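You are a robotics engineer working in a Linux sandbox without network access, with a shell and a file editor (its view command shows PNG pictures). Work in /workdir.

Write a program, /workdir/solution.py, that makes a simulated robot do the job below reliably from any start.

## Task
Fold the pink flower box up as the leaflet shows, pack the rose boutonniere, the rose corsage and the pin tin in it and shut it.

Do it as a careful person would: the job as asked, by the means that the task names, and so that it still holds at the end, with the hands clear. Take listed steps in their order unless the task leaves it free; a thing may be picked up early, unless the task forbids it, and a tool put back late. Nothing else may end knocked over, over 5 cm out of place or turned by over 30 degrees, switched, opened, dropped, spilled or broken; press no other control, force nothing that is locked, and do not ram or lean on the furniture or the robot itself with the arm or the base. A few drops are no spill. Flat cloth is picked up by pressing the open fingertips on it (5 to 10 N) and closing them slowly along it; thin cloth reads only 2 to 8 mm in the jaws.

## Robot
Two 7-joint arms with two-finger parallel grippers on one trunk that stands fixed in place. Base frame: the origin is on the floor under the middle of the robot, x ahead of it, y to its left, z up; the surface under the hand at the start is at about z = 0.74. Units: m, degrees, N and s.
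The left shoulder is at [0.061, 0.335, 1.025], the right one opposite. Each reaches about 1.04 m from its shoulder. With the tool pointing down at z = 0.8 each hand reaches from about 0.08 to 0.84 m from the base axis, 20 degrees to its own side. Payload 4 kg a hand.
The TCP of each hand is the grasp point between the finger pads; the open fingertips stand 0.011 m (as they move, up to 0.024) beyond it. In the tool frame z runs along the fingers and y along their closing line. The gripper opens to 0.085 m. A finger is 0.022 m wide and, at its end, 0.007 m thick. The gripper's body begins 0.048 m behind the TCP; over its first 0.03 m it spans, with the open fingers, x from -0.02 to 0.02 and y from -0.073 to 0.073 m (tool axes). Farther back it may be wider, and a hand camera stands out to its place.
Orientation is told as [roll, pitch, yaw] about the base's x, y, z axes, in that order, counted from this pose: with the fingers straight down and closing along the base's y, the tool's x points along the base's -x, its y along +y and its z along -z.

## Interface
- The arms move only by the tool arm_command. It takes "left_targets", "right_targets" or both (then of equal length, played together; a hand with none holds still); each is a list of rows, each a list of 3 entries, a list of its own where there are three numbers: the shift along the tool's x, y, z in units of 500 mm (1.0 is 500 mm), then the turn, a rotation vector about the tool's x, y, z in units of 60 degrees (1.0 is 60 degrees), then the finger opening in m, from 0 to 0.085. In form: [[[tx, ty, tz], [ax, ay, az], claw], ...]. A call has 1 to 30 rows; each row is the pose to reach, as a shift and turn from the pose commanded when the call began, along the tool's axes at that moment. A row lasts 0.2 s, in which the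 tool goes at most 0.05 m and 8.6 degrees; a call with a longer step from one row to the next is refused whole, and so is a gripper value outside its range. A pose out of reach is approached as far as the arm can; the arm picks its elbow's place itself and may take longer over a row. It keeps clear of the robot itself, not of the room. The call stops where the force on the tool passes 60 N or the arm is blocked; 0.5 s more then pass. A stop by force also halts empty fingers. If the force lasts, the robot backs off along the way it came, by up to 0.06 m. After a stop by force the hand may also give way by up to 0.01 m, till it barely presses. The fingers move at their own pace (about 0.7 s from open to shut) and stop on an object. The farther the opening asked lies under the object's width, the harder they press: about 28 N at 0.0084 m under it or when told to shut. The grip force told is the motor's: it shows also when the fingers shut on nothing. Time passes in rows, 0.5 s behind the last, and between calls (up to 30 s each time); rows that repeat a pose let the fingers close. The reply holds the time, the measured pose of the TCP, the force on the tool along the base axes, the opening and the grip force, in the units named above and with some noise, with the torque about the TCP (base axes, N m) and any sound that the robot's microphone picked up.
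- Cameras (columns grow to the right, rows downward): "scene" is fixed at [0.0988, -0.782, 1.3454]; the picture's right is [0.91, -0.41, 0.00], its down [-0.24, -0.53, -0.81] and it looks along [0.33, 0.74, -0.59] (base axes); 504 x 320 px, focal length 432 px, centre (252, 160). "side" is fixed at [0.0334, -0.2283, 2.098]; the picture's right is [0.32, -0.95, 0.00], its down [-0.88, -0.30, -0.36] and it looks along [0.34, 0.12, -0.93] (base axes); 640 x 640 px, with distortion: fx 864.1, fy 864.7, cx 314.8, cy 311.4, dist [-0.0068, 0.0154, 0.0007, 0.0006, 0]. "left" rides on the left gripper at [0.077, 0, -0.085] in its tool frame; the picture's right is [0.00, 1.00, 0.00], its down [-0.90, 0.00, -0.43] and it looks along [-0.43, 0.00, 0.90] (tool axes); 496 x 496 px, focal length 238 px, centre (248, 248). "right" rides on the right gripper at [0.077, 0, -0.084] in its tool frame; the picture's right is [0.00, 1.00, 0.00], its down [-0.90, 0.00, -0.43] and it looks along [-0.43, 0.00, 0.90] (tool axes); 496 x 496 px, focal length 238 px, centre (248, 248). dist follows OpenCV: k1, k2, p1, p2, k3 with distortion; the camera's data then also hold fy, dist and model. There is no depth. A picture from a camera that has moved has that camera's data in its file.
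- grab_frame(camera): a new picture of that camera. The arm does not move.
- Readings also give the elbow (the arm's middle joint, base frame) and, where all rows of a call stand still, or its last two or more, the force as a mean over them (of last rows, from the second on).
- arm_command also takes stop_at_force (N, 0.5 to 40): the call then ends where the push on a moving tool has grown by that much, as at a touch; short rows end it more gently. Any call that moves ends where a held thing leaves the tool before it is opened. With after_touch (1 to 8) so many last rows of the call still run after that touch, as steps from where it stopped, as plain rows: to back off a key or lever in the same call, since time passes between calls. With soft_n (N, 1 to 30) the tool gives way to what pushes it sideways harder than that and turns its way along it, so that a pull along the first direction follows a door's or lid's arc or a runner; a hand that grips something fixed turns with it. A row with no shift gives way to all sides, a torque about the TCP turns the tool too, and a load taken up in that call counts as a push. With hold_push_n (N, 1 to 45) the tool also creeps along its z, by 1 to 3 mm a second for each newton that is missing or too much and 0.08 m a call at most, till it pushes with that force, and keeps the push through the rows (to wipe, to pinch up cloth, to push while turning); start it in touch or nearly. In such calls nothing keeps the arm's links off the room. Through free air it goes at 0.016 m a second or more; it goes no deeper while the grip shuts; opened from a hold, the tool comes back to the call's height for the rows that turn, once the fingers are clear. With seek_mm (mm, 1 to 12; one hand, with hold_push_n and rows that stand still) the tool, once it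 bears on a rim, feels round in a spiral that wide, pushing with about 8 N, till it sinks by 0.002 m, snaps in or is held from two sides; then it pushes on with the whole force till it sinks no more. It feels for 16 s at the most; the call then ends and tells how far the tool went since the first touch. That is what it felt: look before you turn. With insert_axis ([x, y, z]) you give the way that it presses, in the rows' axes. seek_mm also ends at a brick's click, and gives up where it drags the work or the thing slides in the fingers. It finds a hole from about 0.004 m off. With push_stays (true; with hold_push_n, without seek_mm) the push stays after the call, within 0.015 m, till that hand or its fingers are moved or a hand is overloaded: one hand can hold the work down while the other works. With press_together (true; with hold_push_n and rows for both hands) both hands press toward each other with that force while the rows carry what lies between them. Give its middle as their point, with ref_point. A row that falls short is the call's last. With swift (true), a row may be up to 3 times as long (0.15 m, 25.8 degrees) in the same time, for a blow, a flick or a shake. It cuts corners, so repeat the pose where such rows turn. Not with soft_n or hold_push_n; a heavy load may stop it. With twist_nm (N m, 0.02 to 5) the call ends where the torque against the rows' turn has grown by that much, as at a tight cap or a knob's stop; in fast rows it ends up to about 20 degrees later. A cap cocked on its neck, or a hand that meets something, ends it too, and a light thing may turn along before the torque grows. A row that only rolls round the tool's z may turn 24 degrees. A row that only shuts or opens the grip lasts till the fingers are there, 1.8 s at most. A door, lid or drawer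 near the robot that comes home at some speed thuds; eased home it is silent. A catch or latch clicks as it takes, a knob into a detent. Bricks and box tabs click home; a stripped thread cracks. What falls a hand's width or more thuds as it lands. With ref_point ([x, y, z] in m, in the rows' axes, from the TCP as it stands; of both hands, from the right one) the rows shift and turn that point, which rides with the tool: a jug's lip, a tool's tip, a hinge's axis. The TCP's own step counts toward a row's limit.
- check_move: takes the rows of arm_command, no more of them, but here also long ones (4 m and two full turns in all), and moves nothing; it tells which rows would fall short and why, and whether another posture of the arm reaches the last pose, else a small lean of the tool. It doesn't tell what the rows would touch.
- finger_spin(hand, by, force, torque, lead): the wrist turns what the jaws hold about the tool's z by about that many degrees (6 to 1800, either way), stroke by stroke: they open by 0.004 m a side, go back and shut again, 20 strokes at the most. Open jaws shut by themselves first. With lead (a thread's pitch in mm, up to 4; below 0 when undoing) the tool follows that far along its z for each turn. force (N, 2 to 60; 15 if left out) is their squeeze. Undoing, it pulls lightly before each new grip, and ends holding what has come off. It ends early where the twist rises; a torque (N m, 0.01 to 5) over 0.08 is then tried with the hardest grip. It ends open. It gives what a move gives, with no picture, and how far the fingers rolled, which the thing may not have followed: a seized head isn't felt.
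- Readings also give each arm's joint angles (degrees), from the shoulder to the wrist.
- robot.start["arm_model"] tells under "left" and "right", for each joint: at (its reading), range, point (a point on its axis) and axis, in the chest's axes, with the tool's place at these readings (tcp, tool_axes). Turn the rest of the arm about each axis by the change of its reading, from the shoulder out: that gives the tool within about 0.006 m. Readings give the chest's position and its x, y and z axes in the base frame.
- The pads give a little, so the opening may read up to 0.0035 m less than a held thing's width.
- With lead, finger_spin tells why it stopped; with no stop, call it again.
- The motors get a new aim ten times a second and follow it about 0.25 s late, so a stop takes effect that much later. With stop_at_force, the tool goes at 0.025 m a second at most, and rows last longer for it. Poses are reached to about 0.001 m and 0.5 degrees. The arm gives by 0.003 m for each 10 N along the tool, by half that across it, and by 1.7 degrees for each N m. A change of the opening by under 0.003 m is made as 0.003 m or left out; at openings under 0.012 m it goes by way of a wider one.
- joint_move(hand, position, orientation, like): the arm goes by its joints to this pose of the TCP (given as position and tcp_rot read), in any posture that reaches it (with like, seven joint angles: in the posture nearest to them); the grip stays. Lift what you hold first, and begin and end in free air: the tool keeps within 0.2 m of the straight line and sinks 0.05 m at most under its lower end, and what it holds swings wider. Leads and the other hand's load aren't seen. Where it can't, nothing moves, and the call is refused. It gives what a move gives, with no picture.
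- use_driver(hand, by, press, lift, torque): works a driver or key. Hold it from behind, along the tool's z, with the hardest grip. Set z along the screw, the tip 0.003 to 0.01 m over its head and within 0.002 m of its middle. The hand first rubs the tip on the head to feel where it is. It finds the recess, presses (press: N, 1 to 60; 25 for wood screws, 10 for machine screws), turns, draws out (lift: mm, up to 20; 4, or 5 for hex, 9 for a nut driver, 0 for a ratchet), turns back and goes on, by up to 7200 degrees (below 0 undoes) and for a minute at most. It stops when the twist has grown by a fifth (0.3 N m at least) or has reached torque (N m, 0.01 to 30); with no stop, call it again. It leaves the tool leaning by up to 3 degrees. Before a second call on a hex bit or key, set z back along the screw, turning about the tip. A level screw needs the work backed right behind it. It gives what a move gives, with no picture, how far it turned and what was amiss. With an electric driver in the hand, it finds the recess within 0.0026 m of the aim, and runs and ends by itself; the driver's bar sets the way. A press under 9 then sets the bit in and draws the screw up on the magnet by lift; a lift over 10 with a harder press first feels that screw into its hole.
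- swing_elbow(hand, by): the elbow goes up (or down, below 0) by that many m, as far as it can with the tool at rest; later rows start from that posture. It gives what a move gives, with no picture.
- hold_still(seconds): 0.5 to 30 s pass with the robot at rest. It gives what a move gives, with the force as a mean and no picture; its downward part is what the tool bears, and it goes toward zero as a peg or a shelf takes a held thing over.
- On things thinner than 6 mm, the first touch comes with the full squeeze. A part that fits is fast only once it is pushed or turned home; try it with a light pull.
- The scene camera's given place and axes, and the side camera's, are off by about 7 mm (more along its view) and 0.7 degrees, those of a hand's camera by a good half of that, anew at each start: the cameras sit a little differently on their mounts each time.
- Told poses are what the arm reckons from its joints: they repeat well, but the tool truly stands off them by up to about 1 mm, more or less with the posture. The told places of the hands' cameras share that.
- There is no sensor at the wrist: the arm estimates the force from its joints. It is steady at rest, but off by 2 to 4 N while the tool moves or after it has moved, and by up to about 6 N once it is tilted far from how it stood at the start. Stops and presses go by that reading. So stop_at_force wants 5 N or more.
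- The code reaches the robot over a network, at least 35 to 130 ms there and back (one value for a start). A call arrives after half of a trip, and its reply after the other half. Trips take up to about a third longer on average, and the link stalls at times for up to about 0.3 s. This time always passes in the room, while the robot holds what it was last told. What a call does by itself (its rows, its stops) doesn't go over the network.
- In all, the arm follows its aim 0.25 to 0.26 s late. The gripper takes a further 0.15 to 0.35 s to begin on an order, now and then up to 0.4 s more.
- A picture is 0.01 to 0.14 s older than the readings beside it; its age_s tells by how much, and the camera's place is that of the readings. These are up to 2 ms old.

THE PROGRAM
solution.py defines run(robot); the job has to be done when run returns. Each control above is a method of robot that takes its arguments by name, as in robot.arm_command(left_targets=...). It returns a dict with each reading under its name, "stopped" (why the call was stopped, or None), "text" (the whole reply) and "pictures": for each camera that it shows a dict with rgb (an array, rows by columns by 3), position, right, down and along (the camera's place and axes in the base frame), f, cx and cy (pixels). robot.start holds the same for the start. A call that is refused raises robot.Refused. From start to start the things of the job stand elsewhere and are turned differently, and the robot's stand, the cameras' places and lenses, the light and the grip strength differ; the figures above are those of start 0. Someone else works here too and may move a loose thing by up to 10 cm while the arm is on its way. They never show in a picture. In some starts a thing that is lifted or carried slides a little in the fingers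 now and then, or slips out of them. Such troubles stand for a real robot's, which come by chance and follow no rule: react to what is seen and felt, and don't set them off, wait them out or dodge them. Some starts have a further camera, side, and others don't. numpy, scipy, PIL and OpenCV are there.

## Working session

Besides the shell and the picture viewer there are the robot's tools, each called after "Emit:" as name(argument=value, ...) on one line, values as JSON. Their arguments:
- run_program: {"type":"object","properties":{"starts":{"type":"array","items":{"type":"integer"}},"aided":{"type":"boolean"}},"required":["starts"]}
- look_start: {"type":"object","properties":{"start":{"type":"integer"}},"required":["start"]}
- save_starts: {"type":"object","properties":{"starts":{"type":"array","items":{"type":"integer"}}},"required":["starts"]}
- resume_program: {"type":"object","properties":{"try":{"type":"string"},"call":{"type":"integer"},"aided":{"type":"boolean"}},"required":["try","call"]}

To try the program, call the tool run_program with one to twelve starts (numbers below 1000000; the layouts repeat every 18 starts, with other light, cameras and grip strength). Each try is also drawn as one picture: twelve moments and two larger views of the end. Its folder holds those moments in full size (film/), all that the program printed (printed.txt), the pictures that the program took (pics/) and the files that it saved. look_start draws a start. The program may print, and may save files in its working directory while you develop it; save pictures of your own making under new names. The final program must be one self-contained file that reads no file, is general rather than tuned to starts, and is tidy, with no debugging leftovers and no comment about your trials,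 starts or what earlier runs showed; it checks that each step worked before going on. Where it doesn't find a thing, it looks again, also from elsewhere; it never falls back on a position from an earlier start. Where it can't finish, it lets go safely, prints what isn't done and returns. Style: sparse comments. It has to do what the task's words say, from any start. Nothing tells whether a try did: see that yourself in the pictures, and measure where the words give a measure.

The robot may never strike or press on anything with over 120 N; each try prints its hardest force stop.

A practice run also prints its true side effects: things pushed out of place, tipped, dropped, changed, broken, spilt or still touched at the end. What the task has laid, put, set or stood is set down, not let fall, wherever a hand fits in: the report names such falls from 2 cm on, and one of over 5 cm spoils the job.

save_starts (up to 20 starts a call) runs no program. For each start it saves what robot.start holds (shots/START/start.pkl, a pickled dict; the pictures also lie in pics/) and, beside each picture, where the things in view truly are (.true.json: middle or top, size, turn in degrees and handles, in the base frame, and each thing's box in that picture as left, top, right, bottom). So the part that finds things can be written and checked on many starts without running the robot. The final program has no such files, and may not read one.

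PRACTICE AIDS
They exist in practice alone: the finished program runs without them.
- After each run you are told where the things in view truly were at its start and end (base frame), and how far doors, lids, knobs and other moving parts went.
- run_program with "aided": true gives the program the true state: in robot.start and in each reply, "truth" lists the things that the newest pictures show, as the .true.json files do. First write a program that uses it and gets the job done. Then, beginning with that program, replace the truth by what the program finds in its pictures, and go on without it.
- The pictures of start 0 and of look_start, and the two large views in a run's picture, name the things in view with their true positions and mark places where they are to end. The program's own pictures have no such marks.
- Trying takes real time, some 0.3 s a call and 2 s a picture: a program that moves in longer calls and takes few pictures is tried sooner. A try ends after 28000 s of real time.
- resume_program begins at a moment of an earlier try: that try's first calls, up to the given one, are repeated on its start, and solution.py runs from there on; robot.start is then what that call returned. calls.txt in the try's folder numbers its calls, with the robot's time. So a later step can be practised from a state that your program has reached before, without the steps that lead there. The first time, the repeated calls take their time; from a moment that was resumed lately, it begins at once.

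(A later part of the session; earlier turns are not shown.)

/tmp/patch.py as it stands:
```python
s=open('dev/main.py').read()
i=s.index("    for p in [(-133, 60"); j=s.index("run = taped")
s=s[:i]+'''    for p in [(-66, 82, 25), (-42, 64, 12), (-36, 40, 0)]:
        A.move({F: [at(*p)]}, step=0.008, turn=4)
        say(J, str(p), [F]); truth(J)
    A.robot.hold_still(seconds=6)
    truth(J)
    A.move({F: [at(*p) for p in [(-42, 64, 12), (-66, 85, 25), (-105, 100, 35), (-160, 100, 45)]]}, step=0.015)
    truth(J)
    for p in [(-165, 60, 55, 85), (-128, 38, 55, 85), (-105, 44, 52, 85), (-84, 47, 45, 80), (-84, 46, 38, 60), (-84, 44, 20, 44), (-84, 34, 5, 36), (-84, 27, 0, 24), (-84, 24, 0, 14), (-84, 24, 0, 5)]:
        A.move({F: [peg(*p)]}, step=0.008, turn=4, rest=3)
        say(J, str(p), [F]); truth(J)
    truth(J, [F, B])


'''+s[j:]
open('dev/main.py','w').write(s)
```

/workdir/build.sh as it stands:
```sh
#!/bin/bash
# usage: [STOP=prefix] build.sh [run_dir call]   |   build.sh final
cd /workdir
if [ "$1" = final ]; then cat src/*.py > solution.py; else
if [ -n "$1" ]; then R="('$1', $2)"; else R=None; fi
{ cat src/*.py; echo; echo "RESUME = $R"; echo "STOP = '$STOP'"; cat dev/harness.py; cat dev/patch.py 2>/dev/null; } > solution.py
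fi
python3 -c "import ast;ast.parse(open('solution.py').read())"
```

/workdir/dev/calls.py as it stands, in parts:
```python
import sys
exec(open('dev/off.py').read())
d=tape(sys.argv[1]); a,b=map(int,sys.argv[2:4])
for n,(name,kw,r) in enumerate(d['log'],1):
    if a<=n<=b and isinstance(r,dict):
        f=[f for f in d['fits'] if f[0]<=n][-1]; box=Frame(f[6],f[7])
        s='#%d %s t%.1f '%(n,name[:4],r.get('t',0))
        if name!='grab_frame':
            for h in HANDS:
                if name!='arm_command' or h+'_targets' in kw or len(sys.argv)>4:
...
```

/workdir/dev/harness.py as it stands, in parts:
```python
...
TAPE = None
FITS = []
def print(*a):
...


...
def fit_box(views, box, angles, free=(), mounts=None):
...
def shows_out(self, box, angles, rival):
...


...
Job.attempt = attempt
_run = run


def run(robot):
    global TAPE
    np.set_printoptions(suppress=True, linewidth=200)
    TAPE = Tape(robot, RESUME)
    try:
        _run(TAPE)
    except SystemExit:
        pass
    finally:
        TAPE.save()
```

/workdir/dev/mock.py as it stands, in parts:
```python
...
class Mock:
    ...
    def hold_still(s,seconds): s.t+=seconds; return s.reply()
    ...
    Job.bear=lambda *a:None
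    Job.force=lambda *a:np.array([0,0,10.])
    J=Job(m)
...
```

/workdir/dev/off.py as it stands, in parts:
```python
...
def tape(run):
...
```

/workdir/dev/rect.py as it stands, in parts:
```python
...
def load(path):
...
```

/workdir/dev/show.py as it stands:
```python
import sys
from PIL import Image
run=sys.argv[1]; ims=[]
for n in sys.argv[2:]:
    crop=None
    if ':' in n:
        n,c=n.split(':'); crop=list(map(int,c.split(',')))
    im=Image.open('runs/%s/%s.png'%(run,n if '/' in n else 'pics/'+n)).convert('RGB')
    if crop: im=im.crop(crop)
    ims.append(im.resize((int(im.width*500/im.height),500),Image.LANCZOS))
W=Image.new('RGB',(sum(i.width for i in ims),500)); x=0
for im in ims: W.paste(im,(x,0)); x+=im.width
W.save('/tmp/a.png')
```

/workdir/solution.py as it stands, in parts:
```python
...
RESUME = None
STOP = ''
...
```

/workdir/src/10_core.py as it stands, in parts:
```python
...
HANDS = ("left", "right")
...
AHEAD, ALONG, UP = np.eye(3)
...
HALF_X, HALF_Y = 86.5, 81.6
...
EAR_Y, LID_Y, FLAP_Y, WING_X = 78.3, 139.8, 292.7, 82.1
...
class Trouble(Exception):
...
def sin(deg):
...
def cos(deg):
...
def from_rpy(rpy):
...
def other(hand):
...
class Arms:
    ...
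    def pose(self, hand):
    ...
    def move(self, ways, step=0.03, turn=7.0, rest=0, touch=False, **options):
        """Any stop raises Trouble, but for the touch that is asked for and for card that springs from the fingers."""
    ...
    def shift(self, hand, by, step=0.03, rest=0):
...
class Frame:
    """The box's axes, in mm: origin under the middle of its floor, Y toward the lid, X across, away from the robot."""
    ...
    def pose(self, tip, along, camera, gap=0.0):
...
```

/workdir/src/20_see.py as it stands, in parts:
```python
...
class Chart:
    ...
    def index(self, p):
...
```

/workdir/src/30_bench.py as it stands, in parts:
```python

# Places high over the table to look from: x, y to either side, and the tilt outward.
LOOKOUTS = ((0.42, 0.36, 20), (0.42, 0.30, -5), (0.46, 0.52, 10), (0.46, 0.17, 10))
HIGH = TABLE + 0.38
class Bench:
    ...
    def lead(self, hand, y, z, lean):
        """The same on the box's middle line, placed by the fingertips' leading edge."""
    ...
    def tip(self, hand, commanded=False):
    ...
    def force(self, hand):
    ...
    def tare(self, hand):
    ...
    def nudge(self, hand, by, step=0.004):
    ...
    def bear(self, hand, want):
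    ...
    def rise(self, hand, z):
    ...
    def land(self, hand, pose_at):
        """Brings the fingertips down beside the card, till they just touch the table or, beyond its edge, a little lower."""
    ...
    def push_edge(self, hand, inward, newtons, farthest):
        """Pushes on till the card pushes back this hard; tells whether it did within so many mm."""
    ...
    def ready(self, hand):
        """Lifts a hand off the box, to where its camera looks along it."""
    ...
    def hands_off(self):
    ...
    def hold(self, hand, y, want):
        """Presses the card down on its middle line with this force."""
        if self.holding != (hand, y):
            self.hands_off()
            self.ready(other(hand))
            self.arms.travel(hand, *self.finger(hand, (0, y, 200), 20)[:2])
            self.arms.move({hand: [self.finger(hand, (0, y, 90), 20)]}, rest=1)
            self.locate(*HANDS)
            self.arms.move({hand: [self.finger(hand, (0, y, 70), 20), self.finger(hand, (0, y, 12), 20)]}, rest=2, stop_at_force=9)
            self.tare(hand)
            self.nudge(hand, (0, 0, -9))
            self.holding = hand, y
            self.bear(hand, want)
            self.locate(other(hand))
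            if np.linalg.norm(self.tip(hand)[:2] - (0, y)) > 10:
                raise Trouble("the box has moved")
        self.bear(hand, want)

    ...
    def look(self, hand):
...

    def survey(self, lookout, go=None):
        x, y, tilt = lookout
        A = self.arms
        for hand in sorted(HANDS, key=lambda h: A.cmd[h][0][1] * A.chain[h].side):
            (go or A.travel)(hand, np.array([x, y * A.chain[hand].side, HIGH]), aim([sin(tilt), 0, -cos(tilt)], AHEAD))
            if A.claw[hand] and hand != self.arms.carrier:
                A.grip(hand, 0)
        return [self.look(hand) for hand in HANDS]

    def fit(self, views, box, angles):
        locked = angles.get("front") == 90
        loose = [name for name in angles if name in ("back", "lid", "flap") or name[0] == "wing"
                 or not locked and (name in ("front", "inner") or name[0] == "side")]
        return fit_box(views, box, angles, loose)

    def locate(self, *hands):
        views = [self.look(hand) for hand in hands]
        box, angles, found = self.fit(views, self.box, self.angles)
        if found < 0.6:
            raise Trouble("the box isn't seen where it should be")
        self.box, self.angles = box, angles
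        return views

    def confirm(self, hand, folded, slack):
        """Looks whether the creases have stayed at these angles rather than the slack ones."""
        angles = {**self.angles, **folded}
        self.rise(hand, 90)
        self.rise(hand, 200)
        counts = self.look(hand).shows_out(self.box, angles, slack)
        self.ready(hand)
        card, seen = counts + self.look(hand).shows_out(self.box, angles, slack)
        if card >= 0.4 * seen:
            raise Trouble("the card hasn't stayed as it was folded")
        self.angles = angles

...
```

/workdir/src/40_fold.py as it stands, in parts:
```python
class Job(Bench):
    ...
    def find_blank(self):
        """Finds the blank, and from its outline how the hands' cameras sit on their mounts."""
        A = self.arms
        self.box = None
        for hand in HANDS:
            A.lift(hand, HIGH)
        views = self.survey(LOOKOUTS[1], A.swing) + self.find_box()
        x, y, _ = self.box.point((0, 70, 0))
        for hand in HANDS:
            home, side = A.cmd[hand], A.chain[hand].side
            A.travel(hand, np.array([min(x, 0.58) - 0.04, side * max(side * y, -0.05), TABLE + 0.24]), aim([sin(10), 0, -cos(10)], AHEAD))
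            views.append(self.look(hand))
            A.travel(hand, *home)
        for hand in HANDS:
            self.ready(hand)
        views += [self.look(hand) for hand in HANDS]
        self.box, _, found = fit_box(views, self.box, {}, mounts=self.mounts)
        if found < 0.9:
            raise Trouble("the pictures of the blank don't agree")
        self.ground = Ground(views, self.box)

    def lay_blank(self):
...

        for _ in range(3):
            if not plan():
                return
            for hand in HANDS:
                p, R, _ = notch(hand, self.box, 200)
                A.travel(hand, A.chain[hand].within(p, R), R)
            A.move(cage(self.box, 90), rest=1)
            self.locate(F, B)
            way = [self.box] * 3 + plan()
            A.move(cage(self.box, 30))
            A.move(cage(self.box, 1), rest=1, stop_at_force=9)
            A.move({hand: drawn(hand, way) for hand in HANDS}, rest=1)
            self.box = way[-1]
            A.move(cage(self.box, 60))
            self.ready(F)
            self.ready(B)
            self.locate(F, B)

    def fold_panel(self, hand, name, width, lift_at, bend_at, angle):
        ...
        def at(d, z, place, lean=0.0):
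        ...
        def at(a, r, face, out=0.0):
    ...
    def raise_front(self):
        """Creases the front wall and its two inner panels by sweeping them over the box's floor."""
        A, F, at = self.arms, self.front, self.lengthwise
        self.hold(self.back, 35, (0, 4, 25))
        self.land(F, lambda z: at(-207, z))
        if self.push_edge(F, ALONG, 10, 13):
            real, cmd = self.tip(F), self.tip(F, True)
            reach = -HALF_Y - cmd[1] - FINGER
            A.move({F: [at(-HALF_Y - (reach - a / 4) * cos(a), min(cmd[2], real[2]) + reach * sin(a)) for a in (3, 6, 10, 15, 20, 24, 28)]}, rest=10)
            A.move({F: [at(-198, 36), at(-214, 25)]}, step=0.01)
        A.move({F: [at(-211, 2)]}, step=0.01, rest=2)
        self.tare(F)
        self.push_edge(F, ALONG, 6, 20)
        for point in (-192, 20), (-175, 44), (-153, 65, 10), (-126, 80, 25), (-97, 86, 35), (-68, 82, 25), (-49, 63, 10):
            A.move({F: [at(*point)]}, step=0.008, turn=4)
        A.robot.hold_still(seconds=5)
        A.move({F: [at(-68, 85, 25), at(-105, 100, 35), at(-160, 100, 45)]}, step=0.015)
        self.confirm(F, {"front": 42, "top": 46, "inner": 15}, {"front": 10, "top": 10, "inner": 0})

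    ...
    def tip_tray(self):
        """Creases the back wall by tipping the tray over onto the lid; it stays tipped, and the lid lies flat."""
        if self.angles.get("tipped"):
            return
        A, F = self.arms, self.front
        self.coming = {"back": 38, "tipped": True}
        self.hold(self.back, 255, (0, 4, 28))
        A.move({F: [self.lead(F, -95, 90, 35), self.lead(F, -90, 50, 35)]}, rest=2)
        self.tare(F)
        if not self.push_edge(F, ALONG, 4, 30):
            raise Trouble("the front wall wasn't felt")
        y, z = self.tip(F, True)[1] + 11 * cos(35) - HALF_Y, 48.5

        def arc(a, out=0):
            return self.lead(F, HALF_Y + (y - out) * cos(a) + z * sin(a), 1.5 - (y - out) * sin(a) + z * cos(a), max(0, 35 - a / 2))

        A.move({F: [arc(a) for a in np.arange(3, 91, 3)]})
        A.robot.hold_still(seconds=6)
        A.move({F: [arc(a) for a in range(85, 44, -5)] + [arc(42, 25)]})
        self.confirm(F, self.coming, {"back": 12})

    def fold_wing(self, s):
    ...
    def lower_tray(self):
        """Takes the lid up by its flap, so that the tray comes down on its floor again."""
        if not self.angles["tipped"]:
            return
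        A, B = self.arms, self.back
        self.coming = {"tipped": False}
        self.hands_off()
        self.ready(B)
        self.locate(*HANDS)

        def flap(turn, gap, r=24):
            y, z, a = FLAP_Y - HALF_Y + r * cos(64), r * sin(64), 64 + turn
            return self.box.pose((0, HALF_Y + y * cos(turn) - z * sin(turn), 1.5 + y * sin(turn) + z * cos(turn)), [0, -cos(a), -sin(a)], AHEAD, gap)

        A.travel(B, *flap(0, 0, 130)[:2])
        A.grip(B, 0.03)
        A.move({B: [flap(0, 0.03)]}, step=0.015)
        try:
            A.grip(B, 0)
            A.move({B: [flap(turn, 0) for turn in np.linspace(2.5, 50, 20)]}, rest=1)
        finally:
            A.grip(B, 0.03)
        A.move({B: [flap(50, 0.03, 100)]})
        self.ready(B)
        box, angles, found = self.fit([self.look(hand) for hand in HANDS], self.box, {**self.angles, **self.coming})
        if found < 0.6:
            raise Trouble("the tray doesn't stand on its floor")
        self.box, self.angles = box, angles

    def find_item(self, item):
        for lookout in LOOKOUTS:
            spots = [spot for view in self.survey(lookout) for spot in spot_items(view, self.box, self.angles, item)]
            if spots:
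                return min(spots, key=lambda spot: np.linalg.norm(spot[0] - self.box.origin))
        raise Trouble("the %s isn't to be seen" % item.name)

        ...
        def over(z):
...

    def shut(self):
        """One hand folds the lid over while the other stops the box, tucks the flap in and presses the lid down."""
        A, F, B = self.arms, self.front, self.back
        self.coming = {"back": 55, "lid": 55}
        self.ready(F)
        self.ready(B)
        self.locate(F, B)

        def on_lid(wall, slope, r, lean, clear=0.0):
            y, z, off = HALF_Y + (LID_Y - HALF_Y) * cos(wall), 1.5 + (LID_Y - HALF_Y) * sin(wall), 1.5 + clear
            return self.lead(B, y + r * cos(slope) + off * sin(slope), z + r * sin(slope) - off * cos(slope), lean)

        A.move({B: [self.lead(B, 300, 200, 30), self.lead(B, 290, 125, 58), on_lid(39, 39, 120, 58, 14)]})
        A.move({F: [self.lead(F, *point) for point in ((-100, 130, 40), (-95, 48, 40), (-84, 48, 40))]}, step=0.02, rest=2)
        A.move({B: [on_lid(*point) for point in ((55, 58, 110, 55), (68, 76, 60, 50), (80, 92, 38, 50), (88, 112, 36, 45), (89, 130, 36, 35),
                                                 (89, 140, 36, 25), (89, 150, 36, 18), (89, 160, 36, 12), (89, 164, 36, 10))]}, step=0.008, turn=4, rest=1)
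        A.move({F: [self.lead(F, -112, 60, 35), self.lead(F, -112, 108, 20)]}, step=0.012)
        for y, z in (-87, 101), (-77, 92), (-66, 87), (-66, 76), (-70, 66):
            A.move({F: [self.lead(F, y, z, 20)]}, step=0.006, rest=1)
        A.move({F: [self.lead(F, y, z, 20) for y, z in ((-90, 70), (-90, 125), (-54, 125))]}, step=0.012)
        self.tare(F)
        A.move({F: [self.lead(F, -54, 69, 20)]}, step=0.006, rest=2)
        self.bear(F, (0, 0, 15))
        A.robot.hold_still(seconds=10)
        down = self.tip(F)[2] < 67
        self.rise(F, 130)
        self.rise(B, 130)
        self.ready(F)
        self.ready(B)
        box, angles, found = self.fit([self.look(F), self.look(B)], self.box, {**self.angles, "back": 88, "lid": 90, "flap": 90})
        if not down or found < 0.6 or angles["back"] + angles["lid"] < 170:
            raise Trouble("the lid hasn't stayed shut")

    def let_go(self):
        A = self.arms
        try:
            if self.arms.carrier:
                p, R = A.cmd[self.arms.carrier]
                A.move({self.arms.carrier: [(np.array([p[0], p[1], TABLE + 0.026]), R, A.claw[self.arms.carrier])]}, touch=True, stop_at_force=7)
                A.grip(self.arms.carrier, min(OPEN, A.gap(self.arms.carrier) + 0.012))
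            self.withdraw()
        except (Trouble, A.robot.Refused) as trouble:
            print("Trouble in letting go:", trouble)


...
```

```bash
cd /workdir && for s in 0 2 14 15 17 22; do for n in $(grep -B0 "fit1" runs/047_start$s/log.txt | grep "fw=90" | grep -v "bw=" | grep -v "back=" | sed 's/ *#\([0-9]*\) .*/\1/'); do grep "#$n fit1" runs/047_start$s/log.txt | sed 's/.*| off/off/' | tr -d '\n'; python3 dev/calls.py 047_start$s $((n+1)) $((n+7)) | grep -v "hold\|grab" | sed 's/arm_ t[0-9.]* //; s/g0.0//; s/[lr](\([0-9]*\)) \[ *[-0-9.]* */\1[/; s/F\[ *[-0-9.]* */F[/; s/#[0-9]* //; s/  */ /g' | tr -d '\n' | cut -c1-200; echo; done; done
python3 - <<'E'
import re,glob,numpy as np
a=[];b=[]
for f in glob.glob('/workdir/runs/047_*/log.txt')+glob.glob('/workdir/runs/035_*/log.txt'):
    L=[l for l in open(f) if ' fit' in l]
    for l,m in zip(L,L[1:]):
        if 'fit2' in l and 'fit1' in m and 'off' in l and 'off' in m and m.strip().endswith('t0'):
            g=lambda l:[float(x) for x in re.search(r'off \[ *([-\d.]+) +([-\d.]+) *\] ([-\d.]+)',l).groups()]
            a.append(g(l)+g(m))
a=np.array(a); np.set_printoptions(precision=2,suppress=True)
print(len(a),'mean',a.mean(0),'\nstd',a.std(0),'\n95',np.percentile(abs(a),95,0))
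E
```

```text
off [ 2.9 -0.4] 0.0 t09[-98.4 43.7] F[0.5 -0.8] 3[-96.9 43.9] F[0. -1.3] 3[-94.5 44.1] F[-0.5 -1.9] 3[-92.8 43.2] F[-1.7 -0.9] 3[-92.4 44. ] F[-4.1 -0.8] 30[119.3 166.1] F[-1.6 2.8] 

off [3.9 0.6] -0.3 t09[-98.8 43.5] F[-1. 0.3] 3[-97. 44. ] F[-1.9 -0.4] 3[-95.3 43.8] F[-2.6 -0.5] 3[-93.4 43.8] F[-1.7 -1. ] 3[-91.8 43.1] F[-3.9 -0.7] 30[119.4 165.7] F[-1.4 4.3] 

off [ 2.  -1.4] -0.1 t09[-98.4 43.8] F[2.2 -0.7] 3[-96.6 43.8] F[1.5 -0.8] 3[-94.6 44. ] F[1. -1.3] 3[-92.9 44. ] F[-0.5 -0.6] 30[120.1 167.4] F[0.4 0.8] 10[-37.5 163. ] F[1.6 -0.4] 

off [2.8 1.6] 0.1 t09[-98.9 43. ] F[0.4 -0.9] 3[-96.5 43.4] F[0.4 -1.5] 3[-94.2 43.5] F[0.3 -1.3] 3[-92. 43.5] F[0.2 -1.3] 3[-90.3 43.5] F[-2. -1. ] 3[-89.8 43.9] F[-3.5 -0.9] 30[120.4 165.3] F[0.1 4.3] 

off [ 2.3 -0.2] -0.3 t09[-100.3 40.8] F[-1. 0.8] 3[-98.5 41.4] F[-3.6 -0.7] 30[118.2 167.4] F[-3.6 0.6] 10[-42.6 162.3] F[-0.6 -0.2] 2[-41.9 197.2] F[-2.6 -1.1] 

off [ 2.2 -0.5] -0.0 t09[-100.8 41.5] F[-2.3 0.4] 3[-98.1 41.1] F[-0.5 -1.6] 3[-94.3 41.5] F[-2.1 0.4] 3[-93. 41.4] F[-6.2 0.1] 30[117.5 165.6] F[-3.3 6.9] 10[-37.3 158. ] F[0.6 -0.6] 

off [-2.7 -0.1] -0.3 t09[-98.8 44.4] F[-0.3 2.9] 3[-96.9 44.4] F[1.1 0.6] 3[-93. 43.8] F[1.2 1.6] 3[-90.9 44.1] F[-3. 1.2] 30[119.1 165.5] F[-0.4 4.7] 10[-36.1 161. ] F[0.9 1.9] 

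70 mean [-0.4   0.57 -0.14  0.2   0.45 -0.08] 
std [0.87 0.98 0.31 1.17 1.42 0.28] 
95 [2.   2.05 0.55 2.56 2.45 0.5 ]
```

```bash
cd /workdir && python3 - <<'E'
p='src/30_bench.py'; s=open(p).read()
a=s.index('    def fit(self, views'); b=s.index('    def confirm(')
s=s[:a]+'''    def fit(self, views, box, angles):
        """Only the creases of a tray that isn't locked yet may have changed for good."""
        locked = angles.get("front") == 90
        loose = [name for name in angles if not locked and (name in ("front", "inner") or name[0] == "side")]
        sprung = [name for name in angles if name in ("back", "lid", "flap") or name[0] == "wing"]
        box, fitted, found = fit_box(views, box, angles, loose + sprung)
        return box, {**angles, **{name: fitted[name] for name in loose}}, found

    def locate(self, views):
        """Brings the box's place up to date; a single picture counts only where it shows a clear shift."""
        box, angles, found = self.fit(views, self.box, self.angles)
        if found < 0.5:
            raise Trouble("the box isn't seen where it should be")
        if len(views) > 1 or np.linalg.norm(box.origin - self.box.origin) > 0.005:
            self.box, self.angles = box, angles

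'''+s[b:]
s=s.replace('''            self.locate(*HANDS)
''','''            self.locate(self.look_both())
''').replace("self.locate(other(hand))","self.locate([self.look(other(hand))])")
s=s.replace('''    def survey(self, lookout, go=None):''','''    def look_both(self):
        return [self.look(hand) for hand in HANDS]

    def survey(self, lookout=LOOKOUTS[0], go=None):''')
s=s.replace('''        return [self.look(hand) for hand in HANDS]

    def fit(''','''        return self.look_both()

    def fit(''')
open(p,'w').write(s)

p='src/40_fold.py'; s=open(p).read()
s=s.replace("views += [self.look(hand) for hand in HANDS]","views += self.look_both()")
s=s.replace('''            self.locate(F, B)
            way''','''            self.locate(self.look_both())
            way''').replace('''            self.ready(B)
            self.locate(F, B)
''','''            self.ready(B)
            self.locate(self.look_both())
''')
s=s.replace('''        self.hold(self.back, 35, (0, 4, 25))
        self.land(F, lambda z: at(-207, z))''','''        self.hold(self.back, 35, (0, 4, 25))
        self.angles = {"front": 0, "inner": 0, **self.angles}
        self.land(F, lambda z: at(-207, z))''')
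s=s.replace('''        A.move({F: [at(-211, 2)]}, step=0.01, rest=2)
        self.tare(F)
        self.push_edge(F, ALONG, 6, 20)
        for point in (-192, 20), (-175, 44), (-153, 65, 10), (-126, 80, 25), (-97, 86, 35), (-68, 82, 25), (-49, 63, 10):
''','''        A.move({F: [at(-216, 9, 25)]}, step=0.01, turn=5, rest=1)
        for point in (-203, 9, 25), (-192, 20, 25), (-176, 41, 25), (-154, 61, 25), (-126, 78, 28), (-97, 86, 35), (-68, 82, 25), (-49, 63, 10):
''')
s=s.replace('''        A.move({F: [self.lead(F, -95, 90, 35), self.lead(F, -90, 50, 35)]}, rest=2)
        self.tare(F)
        if not self.push_edge(F, ALONG, 4, 30):
            raise Trouble("the front wall wasn't felt")
        y, z = self.tip(F, True)[1] + 11 * cos(35) - HALF_Y, 48.5

        def arc(a, out=0):
            return self.lead(F, HALF_Y + (y - out) * cos(a) + z * sin(a), 1.5 - (y - out) * sin(a) + z * cos(a), max(0, 35 - a / 2))

''','''
        def arc(a, out=0):
            r, z = 2 * HALF_Y - 1.5 + out, 48.5
            return self.lead(F, HALF_Y - r * cos(a) + z * sin(a), 1.5 + r * sin(a) + z * cos(a), max(0, 35 - a / 2))

        A.move({F: [self.lead(F, -95, 90, 35), arc(0, 10)]}, rest=1)
        A.move({F: [arc(0)]}, step=0.004, rest=2)
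''')
s=s.replace('''        self.coming = {"tipped": False}
        self.hands_off()
        self.ready(B)
        self.locate(*HANDS)
''','''        self.coming = {"tipped": False}
        self.hands_off()
        self.locate(self.survey())
''')
s=s.replace('''        self.ready(B)
        box, angles, found = self.fit([self.look(hand) for hand in HANDS], self.box, {**self.angles, **self.coming})
''','''        box, angles, found = self.fit(self.survey(), self.box, {**self.angles, **self.coming})
''')
s=s.replace('''        self.locate(*HANDS)
        A.move({hand: [over(80)''','''        self.locate([self.look(other(hand))])
        A.move({hand: [over(80)''')
s=s.replace('''        for lookout in LOOKOUTS:
            spots = [spot for view in self.survey(lookout) for''','''        for lookout in LOOKOUTS:
            views = self.survey(lookout)
            self.locate(views)
            spots = [spot for view in views for''')
a=s.index('    def shut(self'); b=s.index('    def let_go(self')
s=s[:a]+'''    def shut(self):
        """One hand folds the lid over while the other stops the box, tucks the flap in and presses the lid down."""
        A, F, B = self.arms, self.front, self.back
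        self.coming = {"back": 80, "lid": 60}
        self.locate(self.survey())
        self.ready(F)
        self.ready(B)

        def on_lid(wall, slope, r, lean, clear=0.0):
            y, z, off = HALF_Y + (LID_Y - HALF_Y) * cos(wall), 1.5 + (LID_Y - HALF_Y) * sin(wall), 1.5 + clear
            return self.lead(B, y + r * cos(slope) + off * sin(slope), z + r * sin(slope) - off * cos(slope), lean)

        A.move({B: [self.lead(B, 300, 200, 30), self.lead(B, 290, 125, 58), on_lid(39, 39, 120, 58, 14)]})
        A.move({F: [self.lead(F, *point) for point in ((-150, 130, 40), (-120, 48, 40), (-95, 48, 40), (-84, 48, 40))]}, step=0.02, rest=2)
        A.move({B: [on_lid(*point) for point in ((55, 58, 110, 55), (68, 76, 60, 50), (80, 92, 38, 50), (88, 112, 36, 45), (89, 130, 36, 35),
                                                 (89, 140, 38, 25), (89, 150, 44, 18), (89, 158, 50, 12))]}, step=0.008, turn=4, rest=1)
        A.move({F: [self.lead(F, y, z, 20) for y, z in ((-125, 60), (-125, 125), (-100, 120))]}, step=0.015)
        for y, z in (-80, 106), (-56, 94):
            A.move({F: [self.lead(F, y, z, 20)]}, step=0.006, rest=1)
        A.move({F: [self.lead(F, y, z, 20) for y, z in np.linspace((-56, 94), (-68, 71), 10)],
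                B: [on_lid(89, slope, 50, 12) for slope in np.linspace(158, 172, 10)]}, rest=2)
        A.move({F: [self.lead(F, y, z, 20) for y, z in ((-90, 74), (-90, 125), (-54, 125))]}, step=0.012)
        self.tare(F)
        A.move({F: [self.lead(F, -54, 68, 20)]}, step=0.006, rest=2)
        down = self.tip(F)[2] < 66.5 and self.force(F)[2] < 8
        if down:
            self.bear(F, (0, 0, 15))
            A.robot.hold_still(seconds=10)
        self.rise(F, 200)
        self.rise(B, 200)
        views = self.survey()
        box, angles, found = self.fit(views, self.box, {**self.angles, "back": 88, "lid": 91, "flap": 89})
        card, seen = sum(view.shows_out(box, angles, {"back": 86, "lid": 75, "flap": 50}) for view in views)
        if not down or found < 0.6 or card >= 0.3 * seen:
            raise Trouble("the lid hasn't stayed shut")

'''+s[b:]
open(p,'w').write(s)

p='dev/harness.py'; s=open(p).read()
s=s.replace('''_run = run

''','''_run = run
JUMP = os.environ.get('JUMP') or globals().get('JUMP')


def jump(job):
    """Rebuilds the job's state at the resumed call without replaying the steps."""
    d = pickle.load(open('/workdir/runs/%s/tape.pkl' % RESUME[0], 'rb'))
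    job.find_blank()
    A, n = job.arms, RESUME[1]
    for name, kw, r in TAPE.old[TAPE.n:]:
        if isinstance(r, tuple) or name in ('grab_frame', 'hold_still'):
            continue
        A.last = r
        if name == 'joint_move':
            A.cmd[kw['hand']] = np.array(kw['position']), from_rpy(kw['orientation'])
        for h in HANDS:
            if kw.get(h + '_targets'):
                (p, R), (t, a, A.claw[h]) = A.cmd[h], kw[h + '_targets'][-1]
                A.cmd[h] = p + R @ t * 0.5, R @ Rot.from_rotvec(np.array(a) * math.radians(60)).as_matrix()
            if r['stopped']:
                A.cmd[h] = A.pose(h)
    TAPE.log, TAPE.n = list(TAPE.old), n
    FITS[:] = [f for f in d['fits'] if f[0] <= n]
    f = [f for f in d['fits'] if f[0] > n][0]
    job.box, job.angles = Frame(f[2], f[3]), dict(f[4])
    for k in job.angles:
        if k in ('back', 'flap') or k[0] == 'wing':
            job.angles[k] = {'back': 38, 'flap': 64}.get(k, 86)
    job.angles.pop('lid', 0)
    for h in HANDS:
        if job.tip(h)[2] < 20:
            job.holding = h, None


_steps = Job.steps


def steps(self):
    all = _steps(self)
    if JUMP:
        jump(self)
        all = all[[n.startswith(JUMP) for n, _ in all].index(True):]
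    return all


Job.steps = steps

''')
open(p,'w').write(s)
s=open('build.sh').read()
s=s.replace('''echo "STOP = '$STOP'";''','''echo "STOP = '$STOP'"; echo "JUMP = '$JUMP'";''')
open('build.sh','w').write(s)
E
sed -i "s/JUMP = os.environ.get('JUMP') or globals().get('JUMP')//" dev/harness.py
sed -i "s/Job.force=lambda \*a:np.array(\[0,0,10.\])/Job.force=lambda *a:np.array([0,0,5.])/" dev/mock.py
python3 dev/mock.py 2>&1 | cut -c1-300 | awk 'length>40'; JUMP=shutting ./build.sh 047_start14 424; grep -h "t=.*\(raising\|shutting\|packing\)" runs/047_start{0,14,17,2}/log.txt | tr '\n' ';'
```

```text
#152 t=283 raising the front wall;#336 t=611 packing the rose boutonniere;#363 t=653 packing the rose corsage;#392 t=699 packing the pin tin;#424 t=748 shutting the lid;#148 t=295 raising the front wall;#339 t=649 packing the rose boutonniere;#366 t=690 packing the rose corsage;#395 t=738 packing the pin tin;#424 t=785 shutting the lid;#154 t=294 raising the front wall;#458 t=846 packing the rose boutonniere;#486 t=892 packing the rose corsage;#536 t=970 packing the pin tin;#565 t=1020 shutting the lid;#156 t=292 raising the front wall;#354 t=635 packing the rose boutonniere;#381 t=678 packing the rose corsage;
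```

Emit:
resume_program(try="047_start14", call=424, aided=true)

```text
start 14: the program ran to its end; ended at 856 s after 27 calls; force stops 0; side effects: none; picture: runs/048_start14/film.png
truly, at the start (base frame, m): pink flower box middle [0.579, -0.064, 0.741], turned 23.0 degrees; rose boutonniere middle [0.45, -0.332, 0.753], turned -33.0 degrees; pink flower box inside top [0.578, -0.063, 0.743], turned 23.0 degrees; rose corsage middle [0.554, 0.435, 0.755], turned 76.0 degrees; pin tin middle [0.627, -0.435, 0.75], turned -116.0 degrees; pink flower box back wall middle [0.534, 0.037, 0.741], turned to -0.0 degrees (shut 90.0, open 0.0); pink flower box lid middle [0.493, 0.134, 0.741], turned to 0.0 degrees (shut 90.0, open 0.0); pink flower box right back ear middle [0.642, 0.08, 0.741], turned to 0.0 degrees (shut 90.0, open 0.0); pink flower box right lid wing middle [0.587, 0.179, 0.741], turned to 0.0 degrees (shut 90.0, open 0.0); pink flower box left back ear middle [0.43, -0.011, 0.741], turned to 0.0 degrees (shut 90.0, open 0.0); pink flower box left lid wing middle [0.395, 0.096, 0.741], turned to 0.0 degrees (shut 90.0, open 0.0); pink flower box lid flap middle [0.452, 0.227, 0.741], turned to 0.0 degrees (shut 90.0, open 0.0); pink flower box left front ear middle [0.515, -0.209, 0.741], turned to -0.0 degrees (shut 90.0, open 0.0); pink flower box right side middle [0.685, -0.018, 0.741], turned to -0.0 degrees (shut 90.0, open 0.0); pink flower box left side middle [0.472, -0.11, 0.741], turned to -0.0 degrees (shut 90.0, open 0.0); pink flower box wall top middle [0.635, -0.196, 0.741], turned to -0.0 degrees (shut 90.0, open 0.0)
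truly, at the end (base frame, m): pink flower box middle [0.453, -0.067, 0.741], turned -2.0 degrees; rose boutonniere middle [0.47, -0.065, 0.756], turned -2.0 degrees; pink flower box inside top [0.453, -0.065, 0.743], turned -2.0 degrees; rose corsage middle [0.447, -0.105, 0.758], turned 1.0 degrees; pin tin middle [0.454, -0.018, 0.753], turned 4.0 degrees; pink flower box wall top middle [0.45, -0.145, 0.8], turned to 81.7 degrees (shut 90.0, open 0.0); pink flower box front wall middle [0.45, -0.149, 0.771], turned to 89.6 degrees (shut 90.0, open 0.0); pink flower box left front ear middle [0.393, -0.143, 0.771], turned to 89.6 degrees (shut 90.0, open 0.0); pink flower box inner wall middle [0.45, -0.142, 0.772], turned to 97.5 degrees (shut 90.0, open 0.0); pink flower box lid flap middle [0.45, -0.137, 0.768], turned to 85.3 degrees (shut 90.0, open 0.0); pink flower box right front ear middle [0.507, -0.147, 0.771], turned to 89.6 degrees (shut 90.0, open 0.0); pink flower box lid middle [0.453, -0.06, 0.796], turned to 94.5 degrees (shut 90.0, open 0.0)
truly, parts that move: pink flower box back wall turns from 90 (shut) to 0 (open) degrees: -0 at the start, -0 to 90.4 on the way, 87.9 at the end; pink flower box lid turns from 90 (shut) to 0 (open) degrees: 0 at the start, -0.4 to 94.6 on the way, 94.5 at the end; pink flower box right back ear turns from 90 (shut) to 0 (open) degrees: 0 at the start, -68.4 to 144.6 on the way, 89.5 at the end; pink flower box right lid wing turns from 90 (shut) to 0 (open) degrees: 0 at the start, 0 to 145.6 on the way, 88.3 at the end; pink flower box left back ear turns from 90 (shut) to 0 (open) degrees: 0 at the start, -73.7 to 145.1 on the way, 89.5 at the end; pink flower box left lid wing turns from 90 (shut) to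 0 (open) degrees: 0 at the start, 0 to 145.4 on the way, 88.3 at the end; pink flower box lid flap turns from 90 (shut) to 0 (open) degrees: 0 at the start, 0 to 117.8 on the way, 85.3 at the end; pink flower box left front ear turns from 90 (shut) to 0 (open) degrees: -0 at the start, -73.8 to 145 on the way, 89.6 at the end
#451    items bout [16. -0. 16.] t3 cors [ -6. -41.  18.] t0 in [-1. 46. 13.] t0
#451 The box is folded, packed and shut.
```

```bash
cd /workdir && sed -n '/shutting/,$p' runs/048_start14/log.txt | cut -c1-230; python3 dev/calls.py 048_start14 431 446 all | cut -c1-150 | sed 's/arm_ t[0-9.]* //; s/g0.0//g'; python3 dev/show.py 048_start14 $(ls runs/048_start14/pics | grep png | tail -2 | sed 's/.png//')
```

```text
#424 t=785 shutting the lid
  #429 fit2 0.90 [ 0.454 -0.064] 88.6 back=38 w-=88 w+=90 flap=64 | T fw=90 iw=98 lfe=90 llw=86 lf=63 rfe=90 rlw=86 wt=81 | off [-1.7  0.4] -0.6 t0
  #451 fit2 0.84 [ 0.454 -0.067] 88.4 back=88 w-=86 w+=86 flap=89 lid=91 | T fw=90 iw=98 lfe=90 lid=94 lf=85 rfe=90 wt=82 | off [-1.  -0.3] -0.4 t0
  #451 out 0/0 | T fw=90 iw=98 lfe=90 lid=94 lf=85 rfe=90 wt=82 | off [-1.  -0.3] -0.4 t0
  #451 out 0/15 | T fw=90 iw=98 lfe=90 lid=94 lf=85 rfe=90 wt=82 | off [-1.  -0.3] -0.4 t0
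   items bout [16. -0. 16.] t3 cors [ -6. -41.  18.] t0 in [-1. 46. 13.] t0
The box is folded, packed and shut.
#431 l(14) [ -0.4 299.5 228.3] F[-0.   0.4 -2.4]   r(0) [  -0.2 -130.3  199.8] F[-0.3  1.3 -1.7]    
#432 l(9) [ -0.7 235.6  90.5] F[1.  0.2 0. ]   r(0) [  -0.3 -130.   199.9] F[-0.3  1.4 -1.8]    
#433 l(0) [  0.4 235.9  90.9] F[-0.3  0.4 -0.1]   r(15) [ -0.6 -92.2  40.9] F[ 1.6  2.9 -3.4]    
#434 l(18) [ -0.5 120.3  99.7] F[0.2 1.4 0.1]   r(0) [ -0.6 -92.4  40.9] F[ 1.7  2.7 -3.2]    
#435 l(18) [ 0.4 47.9 77. ] F[-0.4  3.7  1.6]   r(0) [ -0.2 -93.9  41.1] F[ 1.5  0.3 -3.2]    
#436 l(0) [ 0.1 47.4 76.2] F[0.6 0.5 1.7]   r(10) [   0.2 -109.9  116.4] F[ 0.4  1.1 -2.2]    
#437 l(0) [-0.1 47.6 75.9] F[0.4 0.9 1.2]   r(6) [ -0.1 -90.3 102.5] F[ 0.4 -0.1 -0.7]    
#438 l(0) [ 0.5 49.5 75.9] F[-0.1  3.2  2. ]   r(6) [  0.3 -68.1  90.3] F[-0.  -3.8  0.1]    
#439 l(12) [ 0.2 43.8 68.4] F[-2.   3.4  8.5]   r(12) [  0.1 -79.3  66.4] F[ 0.4 -1.1  1. ]    
#440 l(0) [ 0.3 43.4 66.4] F[-0.5  1.2  4.1]   r(10) [ -0.2 -64.2 121.5] F[-0.8  1.3 -1.4]    
#441 l(0) [ 0.1 44.3 63.9] F[ 0.4  0.9 -1. ]   r(12) [ -0.1 -64.3  64.5] F[-0.5  1.1 -0.1]    
#442 l(0) [ 0.1 44.3 64.1] F[ 0.4  0.8 -1. ]   r(4) [  0.3 -63.8  58.9] F[-1.1  2.3  2.4]    
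#443 l(0) [ 0.  44.3 64.1] F[ 0.4  0.8 -1. ]   r(4) [  0.3 -63.1  56.6] F[-1.9  2.  10.2]    
#444 l(0) [ 0.  44.3 64.1] F[ 0.4  0.8 -1. ]   r(3) [  0.3 -63.   56.5] F[-1.3  1.4 12.3]    
#445 hold t844.5 l(0) [ 0.  44.3 64.1] F[ 0.3  0.7 -1. ]   r(0) [  0.4 -63.1  56.5] F[-1.1  1.3 12.3]    
#446 l(0) [ 0.1 44.2 64. ] F[ 0.2  0.7 -1. ]   r(5) [ -1.4 -63.3 200.1] F[ 1.   0.9 -1.1]    
```

View /tmp/a.png

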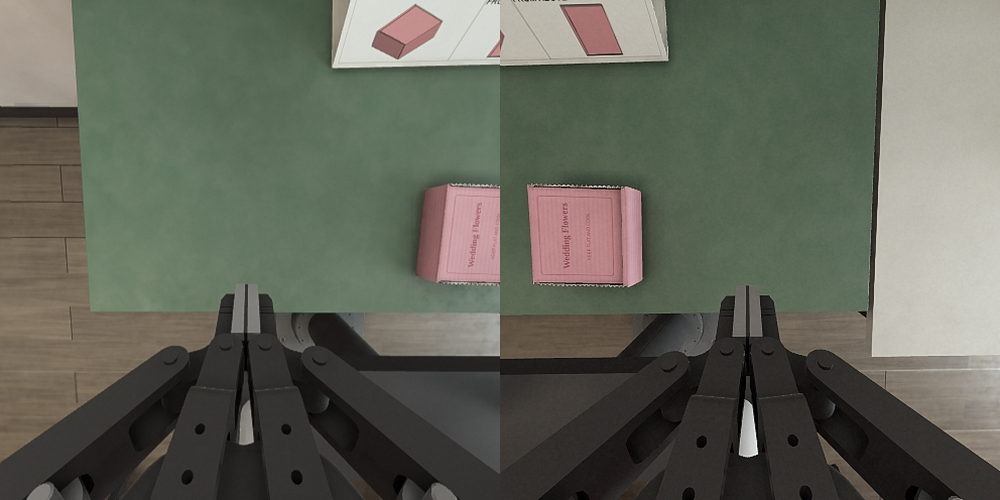

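```bash
cd /workdir && python3 - <<'E'
p='src/30_bench.py'; s=open(p).read()
s=s.replace('''# Places high over the table to look from: x, y to either side, and the tilt outward.
LOOKOUTS = ((0.42, 0.36, 20),''','''# Places high over the table to look from: x, y to either side of the box, and the tilt outward.
LOOKOUTS = ((0.42, 0.32, 20),''')
s=s.replace('''        A = self.arms
        for hand in sorted(HANDS, key=lambda h: A.cmd[h][0][1] * A.chain[h].side):
            (go or A.travel)(hand, np.array([x, y * A.chain[hand].side, HIGH])''','''        A, middle = self.arms, np.clip(self.box.origin[1], -0.08, 0.08) if self.box else 0
        for hand in sorted(HANDS, key=lambda h: A.cmd[h][0][1] * A.chain[h].side):
            (go or A.travel)(hand, np.array([x, middle + y * A.chain[hand].side, HIGH])''')
open(p,'w').write(s)
p='src/40_fold.py'; s=open(p).read()
s=s.replace('''        A.move({F: [self.lead(F, y, z, 20) for y, z in ((-90, 74), (-90, 125), (-54, 125))]}, step=0.012)
        self.tare(F)
        A.move({F: [self.lead(F, -54, 68, 20)]}, step=0.006, rest=2)
        down = self.tip(F)[2] < 66.5 and self.force(F)[2] < 8
        if down:
            self.bear(F, (0, 0, 15))
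''','''        A.move({F: [self.lead(F, *point) for point in ((-90, 74, 20), (-90, 120, 10), (-60, 120, 3))]}, step=0.012, rest=1)
        self.tare(F)
        A.move({F: [self.lead(F, -60, 63, 3)]}, step=0.006, rest=2)
        down = self.tip(F)[2] < 65 and self.force(F)[2] < 8
        if down:
            self.nudge(F, (0, 0, -4))
''')
open(p,'w').write(s)
p='dev/harness.py'; s=open(p).read()
s=s.replace("    for name, kw, r in TAPE.old[TAPE.n:]:","    A.last = TAPE.start\n    A.cmd = {h: A.pose(h) for h in HANDS}\n    for name, kw, r in TAPE.old:")
open(p,'w').write(s)
E
JUMP=shutting ./build.sh 047_start14 424
cat > dev/c.sh <<'E'
#!/bin/bash
python3 /workdir/dev/calls.py "$@" | grep -v grab | sed 's/arm_ t[0-9.]* //; s/g0.0//g; s/  */ /g; s/\[ /[/g' | cut -c1-140
E
chmod +x dev/c.sh
```

```text
(no output)
```

Emit:
resume_program(try="047_start14", call=424, aided=true)

```text
start 14: the program ran to its end; ended at 854 s after 25 calls; force stops 0; side effects: none; picture: runs/049_start14/film.png
truly, at the start (base frame, m): pink flower box middle [0.579, -0.064, 0.741], turned 23.0 degrees; rose boutonniere middle [0.45, -0.332, 0.753], turned -33.0 degrees; pink flower box inside top [0.578, -0.063, 0.743], turned 23.0 degrees; rose corsage middle [0.554, 0.435, 0.755], turned 76.0 degrees; pin tin middle [0.627, -0.435, 0.75], turned -116.0 degrees; pink flower box back wall middle [0.534, 0.037, 0.741], turned to -0.0 degrees (shut 90.0, open 0.0); pink flower box lid middle [0.493, 0.134, 0.741], turned to 0.0 degrees (shut 90.0, open 0.0); pink flower box right back ear middle [0.642, 0.08, 0.741], turned to 0.0 degrees (shut 90.0, open 0.0); pink flower box right lid wing middle [0.587, 0.179, 0.741], turned to 0.0 degrees (shut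 90.0, open 0.0); pink flower box left back ear middle [0.43, -0.011, 0.741], turned to 0.0 degrees (shut 90.0, open 0.0); pink flower box left lid wing middle [0.395, 0.096, 0.741], turned to 0.0 degrees (shut 90.0, open 0.0); pink flower box lid flap middle [0.452, 0.227, 0.741], turned to 0.0 degrees (shut 90.0, open 0.0); pink flower box left front ear middle [0.515, -0.209, 0.741], turned to -0.0 degrees (shut 90.0, open 0.0); pink flower box right side middle [0.685, -0.018, 0.741], turned to -0.0 degrees (shut 90.0, open 0.0); pink flower box left side middle [0.472, -0.11, 0.741], turned to -0.0 degrees (shut 90.0, open 0.0); pink flower box wall top middle [0.635, -0.196, 0.741], turned to -0.0 degrees (shut 90.0, open 0.0)
truly, at the end (base frame, m): pink flower box middle [0.453, -0.065, 0.741], turned -2.0 degrees; rose boutonniere middle [0.47, -0.063, 0.756], turned -1.0 degrees; pink flower box inside top [0.453, -0.064, 0.743], turned -2.0 degrees; rose corsage middle [0.448, -0.103, 0.758], turned 1.0 degrees; pin tin middle [0.454, -0.016, 0.753], turned 4.0 degrees; pink flower box wall top middle [0.45, -0.144, 0.8], turned to 81.7 degrees (shut 90.0, open 0.0); pink flower box front wall middle [0.45, -0.147, 0.771], turned to 89.6 degrees (shut 90.0, open 0.0); pink flower box back wall middle [0.455, 0.017, 0.771], turned to 87.8 degrees (shut 90.0, open 0.0); pink flower box left back ear middle [0.398, 0.015, 0.771], turned to 89.5 degrees (shut 90.0, open 0.0); pink flower box lid flap middle [0.451, -0.136, 0.776], turned to 88.0 degrees (shut 90.0, open 0.0); pink flower box inner wall middle [0.451, -0.14, 0.772], turned to 97.5 degrees (shut 90.0, open 0.0); pink flower box right back ear middle [0.512, 0.011, 0.771], turned to 89.5 degrees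 (shut 90.0, open 0.0); pink flower box lid middle [0.453, -0.058, 0.8], turned to 91.8 degrees (shut 90.0, open 0.0)
truly, parts that move: pink flower box back wall turns from 90 (shut) to 0 (open) degrees: -0 at the start, -0 to 90.4 on the way, 87.8 at the end; pink flower box lid turns from 90 (shut) to 0 (open) degrees: 0 at the start, 0 to 91.8 on the way, 91.8 at the end; pink flower box right back ear turns from 90 (shut) to 0 (open) degrees: 0 at the start, 0 to 90 on the way, 89.5 at the end; pink flower box right lid wing turns from 90 (shut) to 0 (open) degrees: 0 at the start, 0 to 88.2 on the way, 88.2 at the end; pink flower box left back ear turns from 90 (shut) to 0 (open) degrees: 0 at the start, 0 to 90 on the way, 89.5 at the end; pink flower box left lid wing turns from 90 (shut) to 0 (open) degrees: 0 at the start, 0 to 88.2 on the way, 88.2 at the end; pink flower box lid flap turns from 90 (shut) to 0 (open) degrees: 0 at the start, 0 to 115.9 on the way, 88 at the end; pink flower box left front ear turns from 90 (shut) to 0 (open) degrees: -0 at the start, -0 to -0 on the way, -0 at the end
TAPE MISMATCH at 9 arm_command arm_command of 424
#449    items bout [19.  1. 16.] t3 cors [ -2. -40.  18.] t0 in [ 2. 48. 13.] t0
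#449 The box is folded, packed and shut.
```

```bash
cd /workdir && sed -n '/shutting/,$p' runs/049_start14/log.txt | cut -c1-230; dev/c.sh 049_start14 435 446 all; JUMP=raising STOP=creasing ./build.sh 047_start17 154
```

```text
#424 t=785 shutting the lid
  #429 fit2 0.90 [ 0.451 -0.063] 88.2 back=39 w-=90 w+=89 flap=64 | T bw=39 fw=90 iw=98 lbe=86 llw=86 lf=63 rbe=86 rfe=90 rlw=86 wt=81 | off [ 1.1 -0.5] -0.2 t0
  #449 fit2 0.83 [ 0.456 -0.065] 88.3 back=89 w-=86 w+=86 flap=89 lid=91 | T bw=88 fw=90 iw=98 lbe=90 lid=92 lf=88 rbe=90 wt=82 | off [-2.6 -0.2] -0.3 t0
  #449 out 0/1644 | T bw=88 fw=90 iw=98 lbe=90 lid=92 lf=88 rbe=90 wt=82 | off [-2.6 -0.2] -0.3 t0
  #449 out 0/22 | T bw=88 fw=90 iw=98 lbe=90 lid=92 lf=88 rbe=90 wt=82 | off [-2.6 -0.2] -0.3 t0
   items bout [19.  1. 16.] t3 cors [ -2. -40.  18.] t0 in [ 2. 48. 13.] t0
The box is folded, packed and shut.
#435 l(18) [0.6 47.8 77.6] F[0.3 1.7 3. ] r(0) [-0.2 -93.8 41. ] F[0.1 -0.7 -1.4] 
#436 l(0) [0.1 47.5 76.7] F[0.2 0.6 3.3] r(10) [0.3 -110.3 115.7] F[0.3 1.1 -0.7] 
#437 l(0) [0.1 47.5 76.5] F[-0. 0.6 2.7] r(6) [-0. -90.6 102.2] F[0.6 -0.2 -0.3] 
#438 l(0) [0.6 48.3 76.7] F[-0.1 3.5 3.5] r(6) [-0.8 -68.5 89.8] F[0.4 -3.3 -0.4] 
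#439 l(12) [1. 44. 68.2] F[-1.9 2.2 7.2] r(12) [-0.9 -79.1 66.1] F[0.5 -0.8 0.2] 
#440 l(0) [0.8 43.3 66.9] F[0.4 1.1 4.9] r(11) [0. -71. 119.6] F[0.8 -0.8 -0.4] 
#441 l(0) [-0.4 43.8 63.7] F[0.1 0. 0.1] r(12) [-0.3 -70.9 62.1] F[0.4 -0.1 -0.7] 
#442 l(0) [-0.3 43.8 64. ] F[0. 0. 0.] r(3) [-0.1 -70.9 61.7] F[-1.5 -1.2 7.3] 
#443 hold t842.6 l(0) [-0.3 43.8 63.9] F[0.1 0.2 0.1] r(0) [-0. -70.8 61.7] F[-1.3 -1. 7.1] 
#444 l(0) [-0.2 43.8 63.9] F[0.6 0.2 -0.5] r(5) [-0.3 -71. 199.4] F[0.8 0.6 -0.9] 
#445 l(5) [-0.1 43.4 198.7] F[-1.5 -1.1 -1.8] r(0) [-0.3 -71. 199.5] F[0.7 0.7 -0.9] 
#446 l(14) [-33.3 318.5 356.2] F[0.5 0.2 -0.2] r(0) [-0.4 -70.9 199.5] F[0.4 0.3 -0.8] 
```

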